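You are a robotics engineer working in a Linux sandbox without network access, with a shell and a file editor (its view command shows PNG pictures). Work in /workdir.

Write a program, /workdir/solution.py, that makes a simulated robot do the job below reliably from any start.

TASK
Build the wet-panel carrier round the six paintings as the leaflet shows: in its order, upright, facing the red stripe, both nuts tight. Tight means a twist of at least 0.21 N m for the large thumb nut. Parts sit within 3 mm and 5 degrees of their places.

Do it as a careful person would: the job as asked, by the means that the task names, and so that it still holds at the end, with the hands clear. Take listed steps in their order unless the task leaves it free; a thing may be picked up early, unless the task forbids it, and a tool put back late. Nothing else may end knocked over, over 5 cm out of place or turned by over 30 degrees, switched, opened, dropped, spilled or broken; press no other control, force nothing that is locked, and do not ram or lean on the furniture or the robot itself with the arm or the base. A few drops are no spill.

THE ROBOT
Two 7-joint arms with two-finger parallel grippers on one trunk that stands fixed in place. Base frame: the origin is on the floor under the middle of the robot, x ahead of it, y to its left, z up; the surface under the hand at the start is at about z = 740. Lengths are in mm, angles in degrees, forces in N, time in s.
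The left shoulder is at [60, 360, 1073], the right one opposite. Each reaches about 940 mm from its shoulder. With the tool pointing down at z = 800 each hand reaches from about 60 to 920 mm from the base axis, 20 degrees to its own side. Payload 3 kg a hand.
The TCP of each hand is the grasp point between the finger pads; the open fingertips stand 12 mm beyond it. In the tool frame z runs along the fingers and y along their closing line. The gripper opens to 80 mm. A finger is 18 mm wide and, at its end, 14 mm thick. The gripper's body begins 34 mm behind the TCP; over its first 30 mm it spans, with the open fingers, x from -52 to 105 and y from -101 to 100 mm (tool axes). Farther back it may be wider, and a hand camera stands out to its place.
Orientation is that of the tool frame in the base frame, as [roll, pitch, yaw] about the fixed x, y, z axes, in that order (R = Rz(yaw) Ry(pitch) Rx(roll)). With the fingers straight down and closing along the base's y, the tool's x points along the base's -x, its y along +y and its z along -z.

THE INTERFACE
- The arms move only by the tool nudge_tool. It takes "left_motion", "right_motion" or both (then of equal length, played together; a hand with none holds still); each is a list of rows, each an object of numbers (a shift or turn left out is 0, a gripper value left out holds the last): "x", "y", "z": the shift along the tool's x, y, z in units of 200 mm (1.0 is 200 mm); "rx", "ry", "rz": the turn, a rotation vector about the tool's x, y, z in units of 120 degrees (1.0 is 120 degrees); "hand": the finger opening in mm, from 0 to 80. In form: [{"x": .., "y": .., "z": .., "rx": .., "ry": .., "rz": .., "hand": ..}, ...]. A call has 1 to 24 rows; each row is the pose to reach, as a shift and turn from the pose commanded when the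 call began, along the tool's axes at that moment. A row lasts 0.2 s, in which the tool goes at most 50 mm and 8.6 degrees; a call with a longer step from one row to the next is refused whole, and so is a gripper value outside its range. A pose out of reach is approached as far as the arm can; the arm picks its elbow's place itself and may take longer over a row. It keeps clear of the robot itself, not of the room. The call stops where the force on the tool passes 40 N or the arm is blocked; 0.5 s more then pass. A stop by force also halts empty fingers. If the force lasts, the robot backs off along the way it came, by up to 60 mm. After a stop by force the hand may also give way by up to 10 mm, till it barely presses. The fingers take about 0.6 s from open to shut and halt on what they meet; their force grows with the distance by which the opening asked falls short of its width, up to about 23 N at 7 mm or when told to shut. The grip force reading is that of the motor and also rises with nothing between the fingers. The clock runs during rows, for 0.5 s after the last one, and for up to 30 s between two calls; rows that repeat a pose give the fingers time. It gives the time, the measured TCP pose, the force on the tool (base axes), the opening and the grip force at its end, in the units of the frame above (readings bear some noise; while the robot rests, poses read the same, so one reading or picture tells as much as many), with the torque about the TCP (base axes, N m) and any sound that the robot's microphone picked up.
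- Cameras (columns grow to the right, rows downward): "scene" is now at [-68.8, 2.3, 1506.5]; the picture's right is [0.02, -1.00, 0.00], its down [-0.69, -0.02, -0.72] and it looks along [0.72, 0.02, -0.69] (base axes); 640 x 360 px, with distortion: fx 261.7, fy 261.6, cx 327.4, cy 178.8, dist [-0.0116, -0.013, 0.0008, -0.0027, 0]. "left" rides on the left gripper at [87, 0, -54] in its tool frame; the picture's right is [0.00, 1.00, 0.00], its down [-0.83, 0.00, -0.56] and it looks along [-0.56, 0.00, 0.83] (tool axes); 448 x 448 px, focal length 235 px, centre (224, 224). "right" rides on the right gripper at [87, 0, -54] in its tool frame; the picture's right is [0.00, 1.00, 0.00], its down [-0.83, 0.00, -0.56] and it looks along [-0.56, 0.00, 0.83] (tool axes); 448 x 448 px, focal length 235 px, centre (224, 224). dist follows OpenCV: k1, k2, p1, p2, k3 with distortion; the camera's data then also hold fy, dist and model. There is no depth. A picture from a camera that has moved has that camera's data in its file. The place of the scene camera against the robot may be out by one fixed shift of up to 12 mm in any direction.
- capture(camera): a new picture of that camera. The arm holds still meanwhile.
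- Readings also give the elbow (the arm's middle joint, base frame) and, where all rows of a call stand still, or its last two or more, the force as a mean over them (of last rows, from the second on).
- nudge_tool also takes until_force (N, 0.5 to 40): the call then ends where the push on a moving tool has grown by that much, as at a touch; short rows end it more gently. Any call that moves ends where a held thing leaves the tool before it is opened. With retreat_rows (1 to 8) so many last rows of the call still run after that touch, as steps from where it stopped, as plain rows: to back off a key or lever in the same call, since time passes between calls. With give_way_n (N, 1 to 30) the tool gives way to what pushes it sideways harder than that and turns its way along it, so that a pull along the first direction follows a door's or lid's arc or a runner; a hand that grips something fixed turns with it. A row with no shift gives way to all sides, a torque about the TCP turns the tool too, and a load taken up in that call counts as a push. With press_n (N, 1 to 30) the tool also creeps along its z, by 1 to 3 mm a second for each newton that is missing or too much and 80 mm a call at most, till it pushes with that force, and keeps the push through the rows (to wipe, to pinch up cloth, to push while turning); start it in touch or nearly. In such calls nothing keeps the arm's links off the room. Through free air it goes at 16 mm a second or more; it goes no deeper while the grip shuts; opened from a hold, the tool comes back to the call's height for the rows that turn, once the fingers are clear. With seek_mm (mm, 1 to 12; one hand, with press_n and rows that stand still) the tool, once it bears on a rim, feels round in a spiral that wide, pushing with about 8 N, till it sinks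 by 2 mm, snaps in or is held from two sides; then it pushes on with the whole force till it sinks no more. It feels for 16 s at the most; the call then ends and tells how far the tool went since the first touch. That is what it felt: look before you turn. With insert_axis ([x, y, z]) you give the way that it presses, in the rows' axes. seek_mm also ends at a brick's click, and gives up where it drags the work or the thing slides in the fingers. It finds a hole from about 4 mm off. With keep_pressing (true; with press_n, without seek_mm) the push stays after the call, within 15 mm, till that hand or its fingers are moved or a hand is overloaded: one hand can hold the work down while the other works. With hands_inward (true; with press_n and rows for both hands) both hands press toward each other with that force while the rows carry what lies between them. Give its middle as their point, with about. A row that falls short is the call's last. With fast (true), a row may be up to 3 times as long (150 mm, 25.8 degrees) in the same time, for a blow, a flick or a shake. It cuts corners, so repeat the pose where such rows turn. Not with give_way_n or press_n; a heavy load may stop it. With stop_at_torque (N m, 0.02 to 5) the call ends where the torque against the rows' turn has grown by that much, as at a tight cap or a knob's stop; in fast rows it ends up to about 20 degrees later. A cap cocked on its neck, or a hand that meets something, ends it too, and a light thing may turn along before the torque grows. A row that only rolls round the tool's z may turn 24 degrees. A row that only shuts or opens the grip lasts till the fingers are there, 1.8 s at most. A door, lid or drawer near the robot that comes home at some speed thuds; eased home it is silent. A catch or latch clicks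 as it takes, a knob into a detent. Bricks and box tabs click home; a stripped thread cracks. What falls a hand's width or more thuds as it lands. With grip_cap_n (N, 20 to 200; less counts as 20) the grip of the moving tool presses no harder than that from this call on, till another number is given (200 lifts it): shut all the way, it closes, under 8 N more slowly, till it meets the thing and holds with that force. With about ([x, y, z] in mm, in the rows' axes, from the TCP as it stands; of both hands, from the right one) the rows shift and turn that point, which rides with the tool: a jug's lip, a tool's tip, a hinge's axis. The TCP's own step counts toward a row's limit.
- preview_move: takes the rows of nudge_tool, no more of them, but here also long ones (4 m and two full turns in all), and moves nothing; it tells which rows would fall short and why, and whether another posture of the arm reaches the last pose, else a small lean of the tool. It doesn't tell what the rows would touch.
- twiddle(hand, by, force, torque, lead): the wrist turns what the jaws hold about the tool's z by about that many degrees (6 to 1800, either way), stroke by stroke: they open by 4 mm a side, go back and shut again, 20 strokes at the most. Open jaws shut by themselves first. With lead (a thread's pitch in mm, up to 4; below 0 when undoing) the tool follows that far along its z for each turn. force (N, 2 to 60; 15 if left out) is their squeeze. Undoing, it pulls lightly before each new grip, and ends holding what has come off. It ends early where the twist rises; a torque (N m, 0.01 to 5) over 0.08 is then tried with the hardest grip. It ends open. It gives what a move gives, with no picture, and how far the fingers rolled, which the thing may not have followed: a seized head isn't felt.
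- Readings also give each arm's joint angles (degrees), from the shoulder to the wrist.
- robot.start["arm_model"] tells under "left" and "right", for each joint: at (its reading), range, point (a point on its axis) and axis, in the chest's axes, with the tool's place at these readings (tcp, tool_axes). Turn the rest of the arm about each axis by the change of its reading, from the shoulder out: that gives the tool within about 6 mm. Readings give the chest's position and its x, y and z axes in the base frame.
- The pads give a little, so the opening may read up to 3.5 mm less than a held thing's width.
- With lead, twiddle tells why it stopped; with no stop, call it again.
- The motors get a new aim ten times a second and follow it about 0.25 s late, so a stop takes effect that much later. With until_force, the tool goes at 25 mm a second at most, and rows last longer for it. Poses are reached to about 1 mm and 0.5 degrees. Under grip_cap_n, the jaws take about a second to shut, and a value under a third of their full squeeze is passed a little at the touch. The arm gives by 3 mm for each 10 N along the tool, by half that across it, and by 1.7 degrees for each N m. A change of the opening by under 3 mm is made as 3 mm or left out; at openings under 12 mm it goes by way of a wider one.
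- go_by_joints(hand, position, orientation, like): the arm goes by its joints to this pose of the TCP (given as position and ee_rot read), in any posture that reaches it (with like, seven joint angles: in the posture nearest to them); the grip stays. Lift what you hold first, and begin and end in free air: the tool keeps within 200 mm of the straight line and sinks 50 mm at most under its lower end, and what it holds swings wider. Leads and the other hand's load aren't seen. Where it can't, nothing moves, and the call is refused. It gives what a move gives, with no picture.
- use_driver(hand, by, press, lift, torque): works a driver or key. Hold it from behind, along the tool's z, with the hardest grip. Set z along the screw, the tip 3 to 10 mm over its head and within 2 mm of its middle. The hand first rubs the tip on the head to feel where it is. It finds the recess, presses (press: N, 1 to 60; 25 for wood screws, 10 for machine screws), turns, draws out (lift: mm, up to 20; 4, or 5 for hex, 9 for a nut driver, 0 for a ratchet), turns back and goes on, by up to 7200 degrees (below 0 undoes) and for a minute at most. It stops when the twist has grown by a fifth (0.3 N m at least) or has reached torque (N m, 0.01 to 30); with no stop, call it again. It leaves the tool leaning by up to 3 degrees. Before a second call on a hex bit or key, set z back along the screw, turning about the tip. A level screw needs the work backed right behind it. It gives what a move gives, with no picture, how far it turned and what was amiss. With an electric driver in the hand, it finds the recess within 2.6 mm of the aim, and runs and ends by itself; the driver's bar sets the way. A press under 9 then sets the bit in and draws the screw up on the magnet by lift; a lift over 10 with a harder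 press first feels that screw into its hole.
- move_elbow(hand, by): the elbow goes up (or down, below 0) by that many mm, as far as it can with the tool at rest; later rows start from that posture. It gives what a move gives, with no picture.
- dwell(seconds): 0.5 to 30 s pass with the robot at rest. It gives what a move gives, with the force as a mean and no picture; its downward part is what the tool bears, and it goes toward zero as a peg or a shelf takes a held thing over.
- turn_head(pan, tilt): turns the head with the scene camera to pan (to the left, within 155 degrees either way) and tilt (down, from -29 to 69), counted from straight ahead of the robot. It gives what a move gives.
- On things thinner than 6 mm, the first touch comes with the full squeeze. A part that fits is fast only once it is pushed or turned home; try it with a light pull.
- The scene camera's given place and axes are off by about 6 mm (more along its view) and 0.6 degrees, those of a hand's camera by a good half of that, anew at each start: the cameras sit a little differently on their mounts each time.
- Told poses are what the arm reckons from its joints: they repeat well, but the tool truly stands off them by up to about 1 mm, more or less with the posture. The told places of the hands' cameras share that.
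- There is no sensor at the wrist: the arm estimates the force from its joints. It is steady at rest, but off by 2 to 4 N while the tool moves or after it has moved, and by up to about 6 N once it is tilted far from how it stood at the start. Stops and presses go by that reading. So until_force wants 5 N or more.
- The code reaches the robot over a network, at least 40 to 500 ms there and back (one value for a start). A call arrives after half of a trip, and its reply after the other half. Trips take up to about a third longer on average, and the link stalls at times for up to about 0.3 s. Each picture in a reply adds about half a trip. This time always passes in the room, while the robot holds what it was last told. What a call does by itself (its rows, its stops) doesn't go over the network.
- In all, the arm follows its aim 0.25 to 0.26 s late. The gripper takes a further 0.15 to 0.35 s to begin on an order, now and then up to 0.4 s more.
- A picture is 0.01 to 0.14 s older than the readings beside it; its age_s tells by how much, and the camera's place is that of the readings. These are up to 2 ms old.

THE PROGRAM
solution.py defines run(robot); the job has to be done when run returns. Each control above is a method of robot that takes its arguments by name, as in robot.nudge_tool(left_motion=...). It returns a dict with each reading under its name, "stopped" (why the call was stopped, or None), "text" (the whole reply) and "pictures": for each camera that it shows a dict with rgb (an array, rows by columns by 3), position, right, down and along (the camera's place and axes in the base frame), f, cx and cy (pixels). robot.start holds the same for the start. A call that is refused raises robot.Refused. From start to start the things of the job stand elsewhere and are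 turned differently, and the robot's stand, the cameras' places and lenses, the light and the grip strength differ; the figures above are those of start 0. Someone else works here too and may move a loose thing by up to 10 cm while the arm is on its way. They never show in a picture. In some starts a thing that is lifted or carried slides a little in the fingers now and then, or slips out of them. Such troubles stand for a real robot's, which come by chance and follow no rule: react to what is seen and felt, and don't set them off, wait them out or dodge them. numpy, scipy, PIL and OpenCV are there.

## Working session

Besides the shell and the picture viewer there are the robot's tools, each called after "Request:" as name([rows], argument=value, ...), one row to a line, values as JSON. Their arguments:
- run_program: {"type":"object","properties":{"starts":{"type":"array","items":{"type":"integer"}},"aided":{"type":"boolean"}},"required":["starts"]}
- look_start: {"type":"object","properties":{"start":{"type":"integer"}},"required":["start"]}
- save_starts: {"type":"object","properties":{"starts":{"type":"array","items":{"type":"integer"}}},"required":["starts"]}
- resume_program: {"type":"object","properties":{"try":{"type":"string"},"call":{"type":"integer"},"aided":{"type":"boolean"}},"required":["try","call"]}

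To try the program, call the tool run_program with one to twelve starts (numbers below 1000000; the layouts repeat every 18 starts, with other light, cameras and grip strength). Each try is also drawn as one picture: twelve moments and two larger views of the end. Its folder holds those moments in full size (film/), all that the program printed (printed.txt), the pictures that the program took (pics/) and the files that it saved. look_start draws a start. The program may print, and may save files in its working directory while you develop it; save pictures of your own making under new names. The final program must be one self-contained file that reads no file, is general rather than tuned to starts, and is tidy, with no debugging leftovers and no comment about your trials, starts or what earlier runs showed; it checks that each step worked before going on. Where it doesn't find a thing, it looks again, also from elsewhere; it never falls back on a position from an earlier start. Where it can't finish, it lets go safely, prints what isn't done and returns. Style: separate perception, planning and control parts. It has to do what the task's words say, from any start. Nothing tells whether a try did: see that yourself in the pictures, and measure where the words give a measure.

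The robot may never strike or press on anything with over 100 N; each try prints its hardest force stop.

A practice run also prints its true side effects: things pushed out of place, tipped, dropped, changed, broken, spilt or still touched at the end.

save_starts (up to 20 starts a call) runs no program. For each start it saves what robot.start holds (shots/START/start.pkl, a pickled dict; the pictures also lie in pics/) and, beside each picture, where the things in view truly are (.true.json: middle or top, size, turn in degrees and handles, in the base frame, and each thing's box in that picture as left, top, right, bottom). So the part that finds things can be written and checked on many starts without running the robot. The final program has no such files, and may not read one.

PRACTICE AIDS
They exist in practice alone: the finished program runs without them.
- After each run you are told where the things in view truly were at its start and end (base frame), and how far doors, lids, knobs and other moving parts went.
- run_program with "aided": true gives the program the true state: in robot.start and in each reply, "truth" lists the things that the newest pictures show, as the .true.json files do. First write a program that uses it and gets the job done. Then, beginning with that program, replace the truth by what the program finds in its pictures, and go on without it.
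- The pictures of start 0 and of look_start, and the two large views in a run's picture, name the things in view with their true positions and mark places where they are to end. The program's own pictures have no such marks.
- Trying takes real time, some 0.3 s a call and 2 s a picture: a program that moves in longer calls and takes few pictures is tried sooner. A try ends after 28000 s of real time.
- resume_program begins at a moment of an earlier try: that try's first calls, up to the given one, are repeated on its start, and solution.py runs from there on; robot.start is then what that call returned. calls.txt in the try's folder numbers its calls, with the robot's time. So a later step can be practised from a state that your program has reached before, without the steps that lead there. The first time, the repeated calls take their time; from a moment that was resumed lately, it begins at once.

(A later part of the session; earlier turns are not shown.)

```bash
cd /workdir; ls; wc -l src/*.py; ls runs | tail -20; cat dev/final.py; cat dev/mk.sh
```

```text
__pycache__
dev
pics
runs
shots
solution.py
src
start0
tmp
   329 src/a_model.py
   287 src/b_vision.py
   519 src/c_finding.py
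   246 src/d_geometry.py
   569 src/e_planning.py
   155 src/f_control.py
   217 src/g_bench.py
   554 src/h_job.py
  2876 total
060_start181
060_start182
060_start183
060_start184
060_start185
060_start186
061_start183
062_start183
063_start187
063_start188
063_start189
063_start190
063_start191
063_start192
063_start193
063_start194
063_start195
063_start196
063_start197
063_start198
"""builds the clean solution.py from src"""
import glob, re, ast, collections, py_compile
text = ''.join(open(f).read() for f in sorted(glob.glob('/workdir/src/[a-z]_*.py')))
text = '\n'.join(l for l in text.split('\n') if not l.rstrip().endswith('#dbg'))
text = re.sub(r'\n{4,}', '\n\n\n', text).rstrip() + '\n'
assert 'note(' not in text and 'DEBUG' not in text
open('/workdir/solution.py', 'w').write(text); py_compile.compile('/workdir/solution.py', doraise=True)
tree = ast.parse(text); used = collections.Counter(); defined = []
for n in ast.walk(tree):
    if isinstance(n, ast.Name) and isinstance(n.ctx, ast.Load): used[n.id] += 1
    if isinstance(n, ast.Attribute) and isinstance(n.ctx, ast.Load): used[n.attr] += 1
    if isinstance(n, (ast.FunctionDef, ast.ClassDef)): defined.append(n.name)
    if isinstance(n, ast.alias): defined.append((n.asname or n.name))
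    if isinstance(n, ast.Name) and isinstance(n.ctx, ast.Store): defined.append(n.id)
    if isinstance(n, ast.Attribute) and isinstance(n.ctx, ast.Store): defined.append(n.attr)
    if isinstance(n, ast.arg): defined.append(n.arg)
print('unused:', sorted({d for d in defined if not used[d] and not d.startswith('_')}))
import builtins
print('undefined:', sorted({n.id for n in ast.walk(tree) if isinstance(n, ast.Name) and n.id not in defined and not hasattr(builtins, n.id)}))
print(text.count('\n'), 'lines; longest', max(map(len, text.split('\n'))))
#!/bin/bash
cd /workdir; cat src/[a-z]_*.py dev/x.py "$@" > solution.py; python -m py_compile solution.py
```

```bash
cd /workdir; cat src/a_model.py src/b_vision.py
```

```text
"""Builds the wet-panel carrier round its six paintings, as the leaflet shows.

Parts of the program:
  models      the shapes of the parts and of the hand
  perception  finds the parts in pictures and fits their poses to the edges seen
  planning    reach, clearance and the choice of grips and of the place to work at
  control     arm and gripper moves
  the job     the leaflet's steps, each one checked before the next begins

Lengths are in mm and angles in degrees, unless a name or a comment says otherwise.
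"""
import copy
import heapq
import itertools
from collections import Counter, namedtuple

import cv2
import numpy as np
from scipy.ndimage import gaussian_filter1d
from scipy.optimize import linear_sum_assignment
from scipy.spatial import cKDTree
from scipy.spatial.transform import Rotation

# =====================================================================================
# Models
# =====================================================================================

X, Y, Z = np.eye(3)
HANDS = ("left", "right")
TABLE = 740.0


def unit(v):
    return v / np.linalg.norm(v, axis=-1, keepdims=True)


def wrap(angle, period=360.0):
    return (angle + period / 2) % period - period / 2


def frame(x=0.0, y=0.0, z=0.0, yaw=0.0, pitch=0.0, roll=0.0):
    angles = np.radians([yaw, pitch, roll])
    (cy, cp, cr), (sy, sp, sr) = np.cos(angles).tolist(), np.sin(angles).tolist()
    return np.array([[cy * cp, cy * sp * sr - sy * cr, cy * sp * cr + sy * sr, x],
                     [sy * cp, sy * sp * sr + cy * cr, sy * sp * cr - cy * sr, y],
                     [-sp, cp * sr, cp * cr, z], [0, 0, 0, 1]])


def from_twist(twist):
    """Pose from a shift and a rotation vector (degrees)."""
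    pose = np.eye(4)
    pose[:3, :3] = Rotation.from_rotvec(twist[3:], degrees=True).as_matrix()
    pose[:3, 3] = twist[:3]
    return pose


def to_twist(pose):
    return np.r_[pose[:3, 3], Rotation.from_matrix(pose[:3, :3]).as_rotvec(degrees=True)]


def inverse(pose):
    back = np.eye(4)
    back[:3, :3] = pose[:3, :3].T
    back[:3, 3] = -pose[:3, :3].T @ pose[:3, 3]
    return back


def apply(pose, points):
    return np.asarray(points, float) @ pose[:3, :3].T + pose[:3, 3]


def yaw_of(pose):
    return np.degrees(np.arctan2(pose[1, 0], pose[0, 0]))


def tilt_of(pose):
    """Angle between a part's own upward axis and the vertical."""
    return np.degrees(np.arccos(np.clip(pose[2, 2], -1, 1)))


def upright(pose):
    return frame(*pose[:3, 3], yaw_of(pose))


def raised(pose, height):
    return frame(z=height) @ pose


class Shape:
    """A part as solid boxes, which hide things, and short pieces of edge, which show in pictures.

    A piece has a middle, a direction, a length, the way to its darker side if that is
    known, and a radius if it is the axis of a round bar, of which the outline shows.
    """

    PIECE = 11.0

    def __init__(self):
        self.boxes = np.zeros((0, 2, 3))
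        self.pieces = np.zeros((0, 11))
        self.outer = None

    def solid(self, low, high):
        self.boxes = np.concatenate([self.boxes, [np.sort([low, high], axis=0)]])
        return self

    def edge(self, start, end, dark=(0, 0, 0), radius=0.0):
        start, end = np.array(start, float), np.array(end, float)
        length = np.linalg.norm(end - start)
        count = int(np.ceil(length / self.PIECE))
        rows = [np.r_[start + (end - start) * (i + 0.5) / count, (end - start) / length, length / count, dark, radius]
                for i in range(count)]
        self.pieces = np.vstack([self.pieces, rows])
        return self

    def outline(self, corners, dark_inside=False):
        corners = np.array(corners, float)
        for start, end in zip(corners, np.roll(corners, -1, axis=0)):
            self.edge(start, end, unit(corners.mean(0) - (start + end) / 2) * dark_inside)
        return self

    def rectangle(self, x0, x1, y0, y1, z, dark_inside=False):
        return self.outline([(x0, y0, z), (x1, y0, z), (x1, y1, z), (x0, y1, z)], dark_inside)

    def circle(self, x, y, z, radius, count, dark_inside=False):
        angles = np.arange(count) * 2 * np.pi / count
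        reach = radius * (1 + 1 / np.cos(np.pi / count)) / 2
        return self.outline([(x + reach * np.cos(a), y + reach * np.sin(a), z) for a in angles], dark_inside)

    def block(self, x0, x1, y0, y1, z0, z1):
        self.solid((x0, y0, z0), (x1, y1, z1))
        self.rectangle(x0, x1, y0, y1, z0).rectangle(x0, x1, y0, y1, z1)
        for x, y in itertools.product((x0, x1), (y0, y1)):
            self.edge((x, y, z0), (x, y, z1))
        return self

    def round_bar(self, start, end, radius):
        return self.edge(start, end, radius=radius).edge(start, end, radius=-radius)

    def within(self, *boxes):
        """Sets the boxes that a hand has to keep clear of, where they differ from the solid ones."""
        self.outer = np.array(boxes, float)
        return self

    @property
    def hull(self):
        return self.boxes if self.outer is None else self.outer

    @property
    def bounds(self):
        return self.boxes[:, 0].min(0), self.boxes[:, 1].max(0)


# Each part has its origin in the middle of the face that it stands on. The floor's stripe and the
# painted side of a panel look along -y, the grooves of a wall along +x.
FLOOR_TOP = 15.0
ROD_X, ROD_TOP = 101.0, 153.0
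WALL_X = 77.6
WALL_HEIGHT, TENON = 108.0, 9.0
GROOVE_Y = 63.0 - 18.0 * np.arange(8)
GROOVE_WIDTH, GROOVE_MOUTH, GROOVE_DEPTH = 4.9, 6.2, 6.0
PAINTING_HEIGHT, GUARD_HEIGHT = 100.0, 36.0
BAR_HEIGHT, BAR_PAD, PLATE_HEIGHT, HANDLE_HEIGHT, NUT_HEIGHT = 12.0, 4.0, 5.0, 55.0, 14.0
GRIP_RADIUS, GRIP_HEIGHT = 6.2, 46.5
BAR_SEAT, HANDLE_SEAT, NUT_SEAT, THREAD_START = 119.0, 131.0, 136.0, 143.0
STAND_HEIGHT = 16.0
SLOT_Y, SLOT_FLOOR = (-80.0, -40.0, 20.0, 80.0), 5.0


def floor_shape():
    shape = Shape().block(-116, 116, -83, 83, 0, FLOOR_TOP)
    for side in (-1, 1):
        shape.rectangle(side * WALL_X - 4.35, side * WALL_X + 4.35, -50.3, 50.3, FLOOR_TOP, dark_inside=True)
        shape.solid((side * ROD_X - 2.1, -2.1, FLOOR_TOP), (side * ROD_X + 2.1, 2.1, ROD_TOP))
        shape.round_bar((side * ROD_X, 0, FLOOR_TOP), (side * ROD_X, 0, ROD_TOP - 2), 3.0)
    shape.edge((-60, -74, FLOOR_TOP), (60, -74, FLOOR_TOP), dark=-Y)
    return shape.within(shape.boxes[0], *[((x - 5, -5, 0), (x + 5, 5, ROD_TOP)) for x in (-ROD_X, ROD_X)])


def wall_shape():
    root = 8 - GROOVE_DEPTH
    shape = Shape().solid((-8, -76, 0), (root, 76, WALL_HEIGHT)).block(-4, 4, -50, 50, -TENON, 0)
    limits = np.r_[-76, np.sort(np.r_[GROOVE_Y - GROOVE_WIDTH / 2, GROOVE_Y + GROOVE_WIDTH / 2]), 76]
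    for z in (0, WALL_HEIGHT):
        shape.edge((-8, -76, z), (-8, 76, z)).edge((-8, -76, z), (8, -76, z)).edge((-8, 76, z), (8, 76, z))
    for y in (-76, 76):
        shape.edge((-8, y, 0), (-8, y, WALL_HEIGHT))
    for y0, y1 in limits.reshape(-1, 2):
        shape.solid((root, y0, 0), (8, y1, WALL_HEIGHT))
        shape.edge((8, y0, 0), (8, y1, 0)).edge((8, y0, WALL_HEIGHT), (8, y1, WALL_HEIGHT))
        for y, outward in ((y0, -Y), (y1, Y)):
            shape.edge((8, y, 0), (8, y, WALL_HEIGHT))
            if abs(y) < 76:
                lip = y - outward[1] * (GROOVE_MOUTH - GROOVE_WIDTH) / 2
                shape.edge((root, lip, WALL_HEIGHT), (8, lip, WALL_HEIGHT), dark=outward)
    for y in GROOVE_Y:
        shape.edge((root, y - GROOVE_WIDTH / 2, WALL_HEIGHT), (root, y + GROOVE_WIDTH / 2, WALL_HEIGHT), dark=X)
    return shape.within(((-8, -76, 0), (8, 76, WALL_HEIGHT)), ((-4, -50, -TENON), (4, 50, 0)))


def bar_shape():
    shape = Shape().block(-116, 116, -24, 24, BAR_PAD, BAR_HEIGHT).solid((-60, -18, 0), (60, 18, BAR_PAD))
    for side in (-1, 1):
        shape.circle(side * ROD_X, 0, BAR_HEIGHT, 3.8, 8)
    return shape


def handle_shape():
    """Little but the plate's ends tells where the handle lies along its length, so they count several times."""
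    shape = Shape().solid((-116, -13, 0), (116, 13, PLATE_HEIGHT)).rectangle(-116, 116, -13, 13, PLATE_HEIGHT)
    axis = GRIP_HEIGHT
    shape.round_bar((-34, 0, axis), (34, 0, axis), GRIP_RADIUS).solid((-50, -4.9, axis - 4.9), (50, 4.9, axis + 4.9))
    for side in (-1, 1):
        shape.edge((-116, side * 13, 0), (116, side * 13, 0)).circle(side * ROD_X, 0, PLATE_HEIGHT, 3.8, 8)
        for _ in range(3):
            shape.edge((side * 116, -13, PLATE_HEIGHT), (side * 116, 13, PLATE_HEIGHT))
        shape.solid((side * 44, -6, PLATE_HEIGHT), (side * 57, 6, axis))
    return shape.within(shape.boxes[0], ((-57, -7, 0), (57, 7, HANDLE_HEIGHT)))


def nut_shape():
    shape = Shape().solid((-12.8, -5.3, 0), (12.8, 5.3, NUT_HEIGHT)).solid((-5.3, -12.8, 0), (5.3, 12.8, NUT_HEIGHT))
    shape.solid((-9.8, -9.8, 0), (9.8, 9.8, NUT_HEIGHT))
    shape.circle(0, 0, NUT_HEIGHT, 3.2, 8, dark_inside=True).circle(0, 0, NUT_HEIGHT, 13.0, 16).circle(0, 0, 4.8, 13.8, 16)
    return shape.round_bar((0, 0, 5), (0, 0, NUT_HEIGHT - 1), 14.0).within(((-14, -14, 0), (14, 14, NUT_HEIGHT)))


def leaflet_shape():
    sheet, shape = frame(0, -97, 0, roll=-30), Shape()
    for x0, x1, low, high in ((-210, 210, 8, 305), (93, 190, 18, 85)):
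        shape.outline(apply(sheet, [(x0, 0, low), (x1, 0, low), (x1, 0, high), (x0, 0, high)]))
    for height in (100, 188):
        shape.edge(*apply(sheet, [(-200, 0, height), (200, 0, height)]))
    steps = apply(sheet, np.linspace(0, 310, 9)[:, None] * Z)
    for lower, upper in zip(steps, steps[1:]):
        shape.solid((-208, upper[1] + 2, lower[2]), (208, 97, upper[2] - 6))
    return shape.within(*[((-214, lower[1], lower[2]), (214, 97, upper[2])) for lower, upper in zip(steps, steps[1:])])


PANELS, LONG, SMALL = ("guard", "painting"), ("bar", "handle"), ("nut", "handle", "bar")
SHAPES = {
    "leaflet": leaflet_shape(),
    "floor": floor_shape(),
    "wall": wall_shape(),
    "guard": Shape().block(-75, 75, -2, 2, 0, GUARD_HEIGHT),
    "painting": Shape().block(-75, 75, -2, 2, 0, PAINTING_HEIGHT),
    "bar": bar_shape(),
    "handle": handle_shape(),
    "nut": nut_shape(),
    "stand": Shape().block(-22, 22, -65, 65, 0, STAND_HEIGHT),
    "rack": Shape().block(-60, 60, -95, 95, 0, 20),
}

# The flat parts: the frame of the middle, with y across the faces, the half width, half thickness and half height.
SLABS = {"painting": (frame(z=50), 75, 2, 50), "guard": (frame(z=18), 75, 2, 18), "wall": (frame(z=54, yaw=90), 76, 8, 54)}

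# The hand camera in the tool frame: picture's right, picture's down, line of sight, place.
CAMERA_MOUNT = np.array([[0, -0.8274, -0.5616, 86.6], [1, 0, 0, 0], [0, -0.5616, 0.8274, -53.6], [0, 0, 0, 1]])


def finger_boxes(gap):
    """The two fingers in the tool frame: pads, sloping shanks and roots."""
    boxes = []
    for side in (-1, 1):
        for half, inner, outer, top, bottom in ((9.2, 0, 14.5, -8, 12), (10, 4, 21, -16, -6), (11, 8, 28, -25, -14), (13, 8, 38, -46, -23)):
            boxes.append(np.sort([(-half, side * (gap / 2 + inner), top), (half, side * (gap / 2 + outer), bottom)], 0))
    return np.array(boxes)


# Palm (lower and upper), wrist, camera and the camera's strut.
PALM_BOXES = np.array([[(-21, -102, -60), (21, 102, -34)], [(-31, -102, -112), (31, 102, -60)],
                       [(-48, -66, -215), (48, 66, -104)], [(74, -16, -86), (113, 16, -46)],
                       [(25, -8, -102), (90, 8, -62)]], float)


class Posed:
    """Something whose pose can be fitted by twists about its own axes, or about the pads if it is held."""

    held = False

    def shift(self, twist):
        if self.held:
            self.pose = pads(self.pose) @ from_twist(twist) @ inverse(pads(self.pose)) @ self.pose
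        else:
            self.pose = self.pose @ from_twist(twist)

    def shift_since(self, pose):
        return to_twist(inverse(pads(pose)) @ self.pose @ inverse(pose) @ pads(pose) if self.held else inverse(pose) @ self.pose)


def pads(pose):
    """The tool's frame, turned about the closing line till its z points to the foot of a part held at this pose."""
    return frame(pitch=np.degrees(np.arctan2(-pose[0, 2], -pose[2, 2])))


class Part(Posed):
    """A thing on the table: its pose counts from its parent, which is another part, a hand's name or None."""

    def __init__(self, kind, pose, parent=None, name=None):
        self.kind, self.shape, self.pose, self.parent = kind, SHAPES[kind], pose, parent
        self.name = name or kind

    def __deepcopy__(self, memo):
        return Part(self.kind, self.pose, copy.deepcopy(self.parent, memo), self.name)

    def world(self, tools=None):
        """Pose in the base frame; tools gives the poses of the hands by name."""
        if self.parent is None:
            return self.pose
        if isinstance(self.parent, Part):
            return self.parent.world(tools) @ self.pose
        return tools[self.parent] @ self.pose

    @property
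    def held(self):
        return self.parent in HANDS

    @property
    def holder(self):
        """The name of the hand that carries the part, or None."""
        return self.parent.holder if isinstance(self.parent, Part) else self.parent

    @property
    def base(self):
        """The part that stands on the table and bears this one."""
        return self.parent.base if isinstance(self.parent, Part) else self

    def rides_on(self, other):
        return self is other or (isinstance(self.parent, Part) and self.parent.rides_on(other))


# =====================================================================================
# Perception: fitting poses to edges
# =====================================================================================

class Camera(Posed):
    """A camera's told place on its hand, and what has been learnt about how it really sits, as a pose in that frame."""

    def __init__(self, name, mount=CAMERA_MOUNT):
        self.name, self.mount, self.pose = name, mount, np.eye(4)


class View(Posed):
    """One picture, with the state of both hands at its time."""

    def __init__(self, camera, picture, tools, gaps):
        self.camera, self.tools, self.gaps = camera, dict(tools), dict(gaps)
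        self.focal = np.array([picture["f"], picture.get("fy", picture["f"])], float)
        self.centre = np.array([picture["cx"], picture["cy"]], float) - 0.5
        rgb = np.asarray(picture["rgb"])
        if "dist" in picture:
            matrix = np.array([[self.focal[0], 0, self.centre[0]], [0, self.focal[1], self.centre[1]], [0, 0, 1]])
            rgb = cv2.undistort(rgb, matrix, np.asarray(picture["dist"], float))
        self.rgb = rgb.astype(np.float32)
        self.size = np.array(rgb.shape[1::-1])
        self.told = camera_pose(picture)
        self.pose = np.eye(4)
        self.free = np.ones(rgb.shape[:2], bool)
        if camera.name in HANDS:
            self.tools[camera.name] = self.told @ inverse(camera.mount)
            self._mask_fingers()

    @property
    def eye(self):
        """The camera's pose: as told, with the mount's correction and this picture's own."""
        return self.told @ self.camera.pose @ self.pose

    def project(self, points, eye=None):
        local = apply(inverse(self.eye if eye is None else eye), points)
        depth = np.maximum(local[..., 2], 1.0)
        return local[..., :2] / depth[..., None] * self.focal + self.centre, depth

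    def shows(self, pixels, margin=3):
        inside = ((pixels >= margin) & (pixels < self.size - 1 - margin)).all(-1)
        index = np.where(inside[..., None], np.round(pixels), 0).astype(int)
        return inside & self.free[index[..., 1], index[..., 0]]

    def sample(self, pixels, image=None):
        flat = np.asarray(pixels, np.float32).reshape(len(pixels), -1, 2)
        values = cv2.remap(self.rgb if image is None else image, flat[..., 0], flat[..., 1], cv2.INTER_LINEAR,
                           borderMode=cv2.BORDER_REPLICATE)
        return values.reshape(pixels.shape[:-1] + values.shape[2:])

    def _mask_fingers(self):
        mask = np.zeros(self.free.shape, np.uint8)
        for box in finger_boxes(self.gaps[self.camera.name]):
            pixels, _ = self.project(box_corners(box), self.camera.mount @ self.camera.pose)
            cv2.fillConvexPoly(mask, cv2.convexHull(np.round(pixels).astype(np.int32)), 1)
        mask[-40:] = 1
        self.free = cv2.dilate(mask, np.ones((7, 7), np.uint8)) == 0


def camera_pose(picture):
    pose = np.eye(4)
    pose[:3, :3] = Rotation.from_matrix(np.column_stack([picture[k] for k in ("right", "down", "along")])).as_matrix()
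    pose[:3, 3] = picture["position"]
    return pose


def told_mount(tool, picture):
    """Where a picture puts its camera on the tool. About a millimetre off the usual place is the readings' own error."""
    offset = (inverse(tool @ CAMERA_MOUNT) @ camera_pose(picture))[:3, 3]
    return CAMERA_MOUNT @ frame(*offset * (np.abs(offset) > 1.2))


def box_corners(box):
    return np.array(list(itertools.product(*box.T)))


def hidden(points, view, parts):
    """Which of the points lie behind a part or behind the other hand."""
    solids = [(part.world(view.tools), part.shape.boxes) for part in parts]
    solids += [(view.tools[hand], np.concatenate([finger_boxes(view.gaps[hand]), PALM_BOXES]))
               for hand in HANDS if hand != view.camera.name]
    blocked = np.zeros(len(points), bool)
    for pose, boxes in solids:
        back = inverse(pose)
        start = apply(back, points)
        ray = apply(back, view.eye[:3, 3]) - start
        ray[np.abs(ray) < 1e-6] = 1e-6
        hull = np.array([[boxes[:, 0].min(0), boxes[:, 1].max(0)]])
        near = np.flatnonzero(crosses(start, ray, hull) & ~blocked)
        blocked[near] = crosses(start[near], ray[near], boxes + [[0.15], [-0.15]])
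    return blocked


def crosses(start, ray, boxes):
    ends = (boxes[None] - start[:, None, None]) / ray[:, None, None]
    enter, leave = ends.min(2).max(2), ends.max(2).min(2)
    return ((enter < leave) & (leave > 0) & (enter < 1)).any(1)


class Edges:
    """The pieces of edge that a view should show, and the contrast found across each of them."""

    STEP = 0.5

    def __init__(self, view, parts, scene, reach):
        self.view, self.parts = view, parts
        eye = view.eye[:3, 3]
        columns = []
        for index, part in enumerate(parts):
            pose, pieces = part.world(view.tools), part.shape.pieces
            middle, along = apply(pose, pieces[:, :3]), pieces[:, 3:6] @ pose[:3, :3].T
            middle += pieces[:, 10:] * unit(np.cross(along, eye - middle) + 1e-9)
            columns.append(np.c_[middle, along * pieces[:, 6:7], pieces[:, 7:10] @ pose[:3, :3].T,
                                 apply(inverse(pose), middle), np.full(len(pieces), index)])
        table = np.vstack(columns)
        pixel, depth = view.project(table[:, :3])
        span = view.project(table[:, :3] + table[:, 3:6] / 2)[0] - view.project(table[:, :3] - table[:, 3:6] / 2)[0]
        length = np.linalg.norm(span, axis=1)
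        keep = np.flatnonzero((depth > 25) & (length > 1.5) & view.shows(pixel - span * 0.4) & view.shows(pixel + span * 0.4))
        for shift in (-0.3, 0.3):
            keep = keep[~hidden(table[keep, :3] + shift * table[keep, 3:6], view, scene)]
        table, self.pixel, span, length = table[keep], pixel[keep], span[keep], length[keep]
        self.local, self.owner = table[:, 9:12], table[:, 12].astype(int)
        self.normal = span[:, ::-1] * [1, -1] / length[:, None]
        self.offsets = np.arange(-reach, reach + 0.1, self.STEP)
        self.weight = np.minimum(length / 8, 1.0)
        self.contrast = np.zeros((len(keep), len(self.offsets)))
        if len(keep):
            self.weight *= np.where(self._crowded(), 0.15, 1.0)
            darker = ((view.project(table[:, :3] + table[:, 6:9])[0] - self.pixel) * self.normal).sum(1)
            self.contrast = self._contrast(span, np.sign(np.round(darker, 2)))

    def _crowded(self):
        """Pieces that run so close beside another that the two blur into one."""
        first, second = cKDTree(self.pixel).query_pairs(9.0, output_type="ndarray").T
        across = np.abs(((self.pixel[first] - self.pixel[second]) * self.normal[first]).sum(1))
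        close = (np.abs((self.normal[first] * self.normal[second]).sum(1)) > 0.95) & (across < 2.6) & (across > 0.15)
        crowded = np.zeros(len(self.pixel), bool)
        crowded[first[close]] = crowded[second[close]] = True
        return crowded

    def _contrast(self, span, darker):
        offsets = np.arange(self.offsets[0] - 2.5, self.offsets[-1] + 2.6, self.STEP)
        grid = (self.pixel[:, None, None] + offsets[None, :, None, None] * self.normal[:, None, None]
                + np.linspace(-0.38, 0.38, 7)[None, None, :, None] * span[:, None, None])
        profile = self.view.sample(grid).mean(2)
        slope = gaussian_filter1d(profile, 0.6 / self.STEP, axis=1, order=1)[:, 5:-5] / self.STEP
        light, warm, green = np.moveaxis(slope @ OPPONENT, -1, 0)
        contrast = np.sqrt(light ** 2 + warm ** 2 + green ** 2)
        contrast *= np.where(light * darker[:, None] > 0, 0.2, 1.0)
        return contrast * np.sqrt(150 / (profile.mean((1, 2))[:, None] + 25))

    def misfit(self):
        """Where the pieces are now expected, as offsets from where they were looked for, and in the room."""
        points = np.zeros_like(self.local)
        for index, part in enumerate(self.parts):
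            mine = self.owner == index
            points[mine] = apply(part.world(self.view.tools), self.local[mine])
        return ((self.view.project(points)[0] - self.pixel) * self.normal).sum(1), points

    def jacobian(self, points, item):
        """Change of those offsets with a twist of a part, a camera's mount or a view."""
        view, eye = self.view, self.view.eye
        local = apply(inverse(eye), points)
        scaled = self.normal * view.focal / local[:, 2:]
        gradient = np.c_[scaled, -(scaled * local[:, :2]).sum(1) / local[:, 2]] @ eye[:3, :3].T
        if isinstance(item, Part):
            pose = view.tools[item.parent] @ pads(item.pose) if item.held else item.world(view.tools)
            gradient *= np.array([part.rides_on(item) for part in self.parts])[self.owner][:, None]
        else:
            pose = eye
            gradient *= -float(item is view or item is view.camera)
        return np.c_[gradient @ pose[:3, :3], np.radians(np.cross(points - pose[:3, 3], gradient)) @ pose[:3, :3]]

    def nearest(self, expected, tolerance):
        """Offset and sureness of the edge in the picture that best answers each piece."""
        contrast = self.contrast
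        peak = (contrast[:, 1:-1] >= contrast[:, :-2]) & (contrast[:, 1:-1] > contrast[:, 2:])
        closeness = np.exp(-0.5 * ((self.offsets[1:-1] - expected[:, None]) / tolerance) ** 2)
        best = np.argmax(peak * np.sqrt(contrast[:, 1:-1]) * sureness(contrast[:, 1:-1]) * closeness, axis=1) + 1
        rows = np.arange(len(best))
        before, at, after = (contrast[rows, best + k] for k in (-1, 0, 1))
        fine = np.clip(0.5 * (after - before) / np.maximum(2 * at - before - after, 1e-6), -0.5, 0.5)
        return self.offsets[best] + fine * self.STEP, sureness(at) * peak[rows, best - 1]


OPPONENT = np.array([[0.33, 0.8, 0.6], [0.34, 0.0, -1.2], [0.33, -0.8, 0.6]], np.float32)


def sureness(contrast):
    return contrast ** 2 / (contrast ** 2 + 25.0)


def moving_parts(scene, items):
    return [part for part in scene if any(part.rides_on(item) for item in items)]


def search(views, scene, part, spans, steps):
    """Moves the part to the best pose on a grid of twists in its own frame."""
    axes = [np.arange(-round(span / step), round(span / step) + 1) * step if span else [0.0]
            for span, step in zip(spans, steps)]
    twists = np.array(list(itertools.product(*axes)), np.float32)
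    total = np.zeros(len(twists))
    for view in views:
        probe = Edges(view, moving_parts(scene, [part]), scene, 1)
        if not len(probe.pixel):
            continue
        rates = np.abs(probe.jacobian(probe.misfit()[1], part))
        edges = Edges(view, probe.parts, scene, int(np.clip(np.percentile(rates @ spans, 90) + 2, 4, 45)))
        rates = edges.jacobian(edges.misfit()[1], part).astype(np.float32) / edges.STEP
        blur = max(np.median(np.abs(rates) @ (np.array(steps) * (np.array(spans) > 0))) * 0.25, 0.7)
        answer = gaussian_filter1d(sureness(edges.contrast / 1.5), blur, axis=1)
        answer = (answer - answer.mean(1, keepdims=True)) * edges.weight[:, None]
        answer[:, [0, -1]] = 0
        last = answer.shape[1] - 1
        for piece, rate in zip(answer, rates):
            total += piece[np.clip(twists @ rate + (last / 2 + 0.5), 0, last).astype(int)]
    part.shift(twists[np.argmax(total - 1e-6 * np.abs(twists).sum(1))].astype(float))


def refine(views, scene, freedoms, steady=(), tolerances=(2.0, 1.0, 0.7)):
    """Fits poses to the edges. freedoms gives, for each part, camera or view, how far its six values may be off.

    Parts in steady are taken as known and help to place the cameras.
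    Returns the standard error left in each of those values.
    """
    items = list(freedoms)
    parts = moving_parts(scene, [item for item in items if isinstance(item, Part)] + list(steady))
    starts = [item.pose for item in items]
    spread = np.concatenate([freedoms[item] for item in items]).astype(float)
    loose = spread > 0
    prior = 1 / spread[loose] ** 2
    for tolerance in tolerances:
        all_edges = [Edges(view, parts, scene, int(2.5 * tolerance + 2)) for view in views]
        for _ in range(3):
            matrix = np.diag(prior)
            vector = -prior * np.concatenate([item.shift_since(start) for start, item in zip(starts, items)])[loose]
            for edges in all_edges:
                if not len(edges.pixel):
                    continue
                expected, points = edges.misfit()
                found, sure = edges.nearest(expected, tolerance * 1.5)
                error = found - expected
                weight = edges.weight * sure / (1 + (error / (0.7 * tolerance)) ** 2) ** 2 / 0.5 ** 2
                rates = np.hstack([edges.jacobian(points, item) for item in items])[:, loose]
                matrix += rates.T @ (rates * weight[:, None])
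                vector += rates.T @ (weight * error)
            step = np.zeros(len(spread))
            step[loose] = np.linalg.solve(matrix, vector)
            for item, twist in zip(items, step.reshape(-1, 6)):
                item.shift(twist)
    errors = np.zeros(len(spread))
    errors[loose] = np.sqrt(np.diag(np.linalg.inv(matrix)))
    return dict(zip(items, errors.reshape(-1, 6)))


def support(views, scene, *parts):
    """The share of the parts' edges that the views bear out, and how many pieces of edge they should show."""
    agreed = expected = 0.0
    for view in views:
        edges = Edges(view, parts, scene, 3)
        if len(edges.pixel):
            found, sure = edges.nearest(np.zeros(len(edges.pixel)), 1.0)
            agreed += (edges.weight * np.minimum(1.4 * sure, 1) * np.exp(-0.5 * (found / 0.8) ** 2)).sum()
            expected += edges.weight.sum()
    return agreed / max(expected, 1.0), expected


def evidence(views, scene, *parts):
    """How many more of the parts' pieces of edge the views bear out than belie."""
    share, amount = support(views, scene, *parts)
    return (2 * share - 1) * amount


def search_along(views, scene, part):
    """Fits a long part that may also have been moved along its length."""
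    start, answers = part.pose, []
    for shift in range(-108, 109, 12):
        part.pose = start @ frame(x=shift)
        search(views, scene, part, (7, 5, 0, 0, 0, 3), (0.7, 1, 1, 1, 1, 0.6))
        refine(views, scene, {part: (2, 2, 0, 0, 0, 2)}, tolerances=(1.5, 1.0))
        answers.append((evidence(views, scene, part) - 4 * (shift != 0), part.pose))
    part.pose = max(answers, key=lambda answer: answer[0])[1]
```

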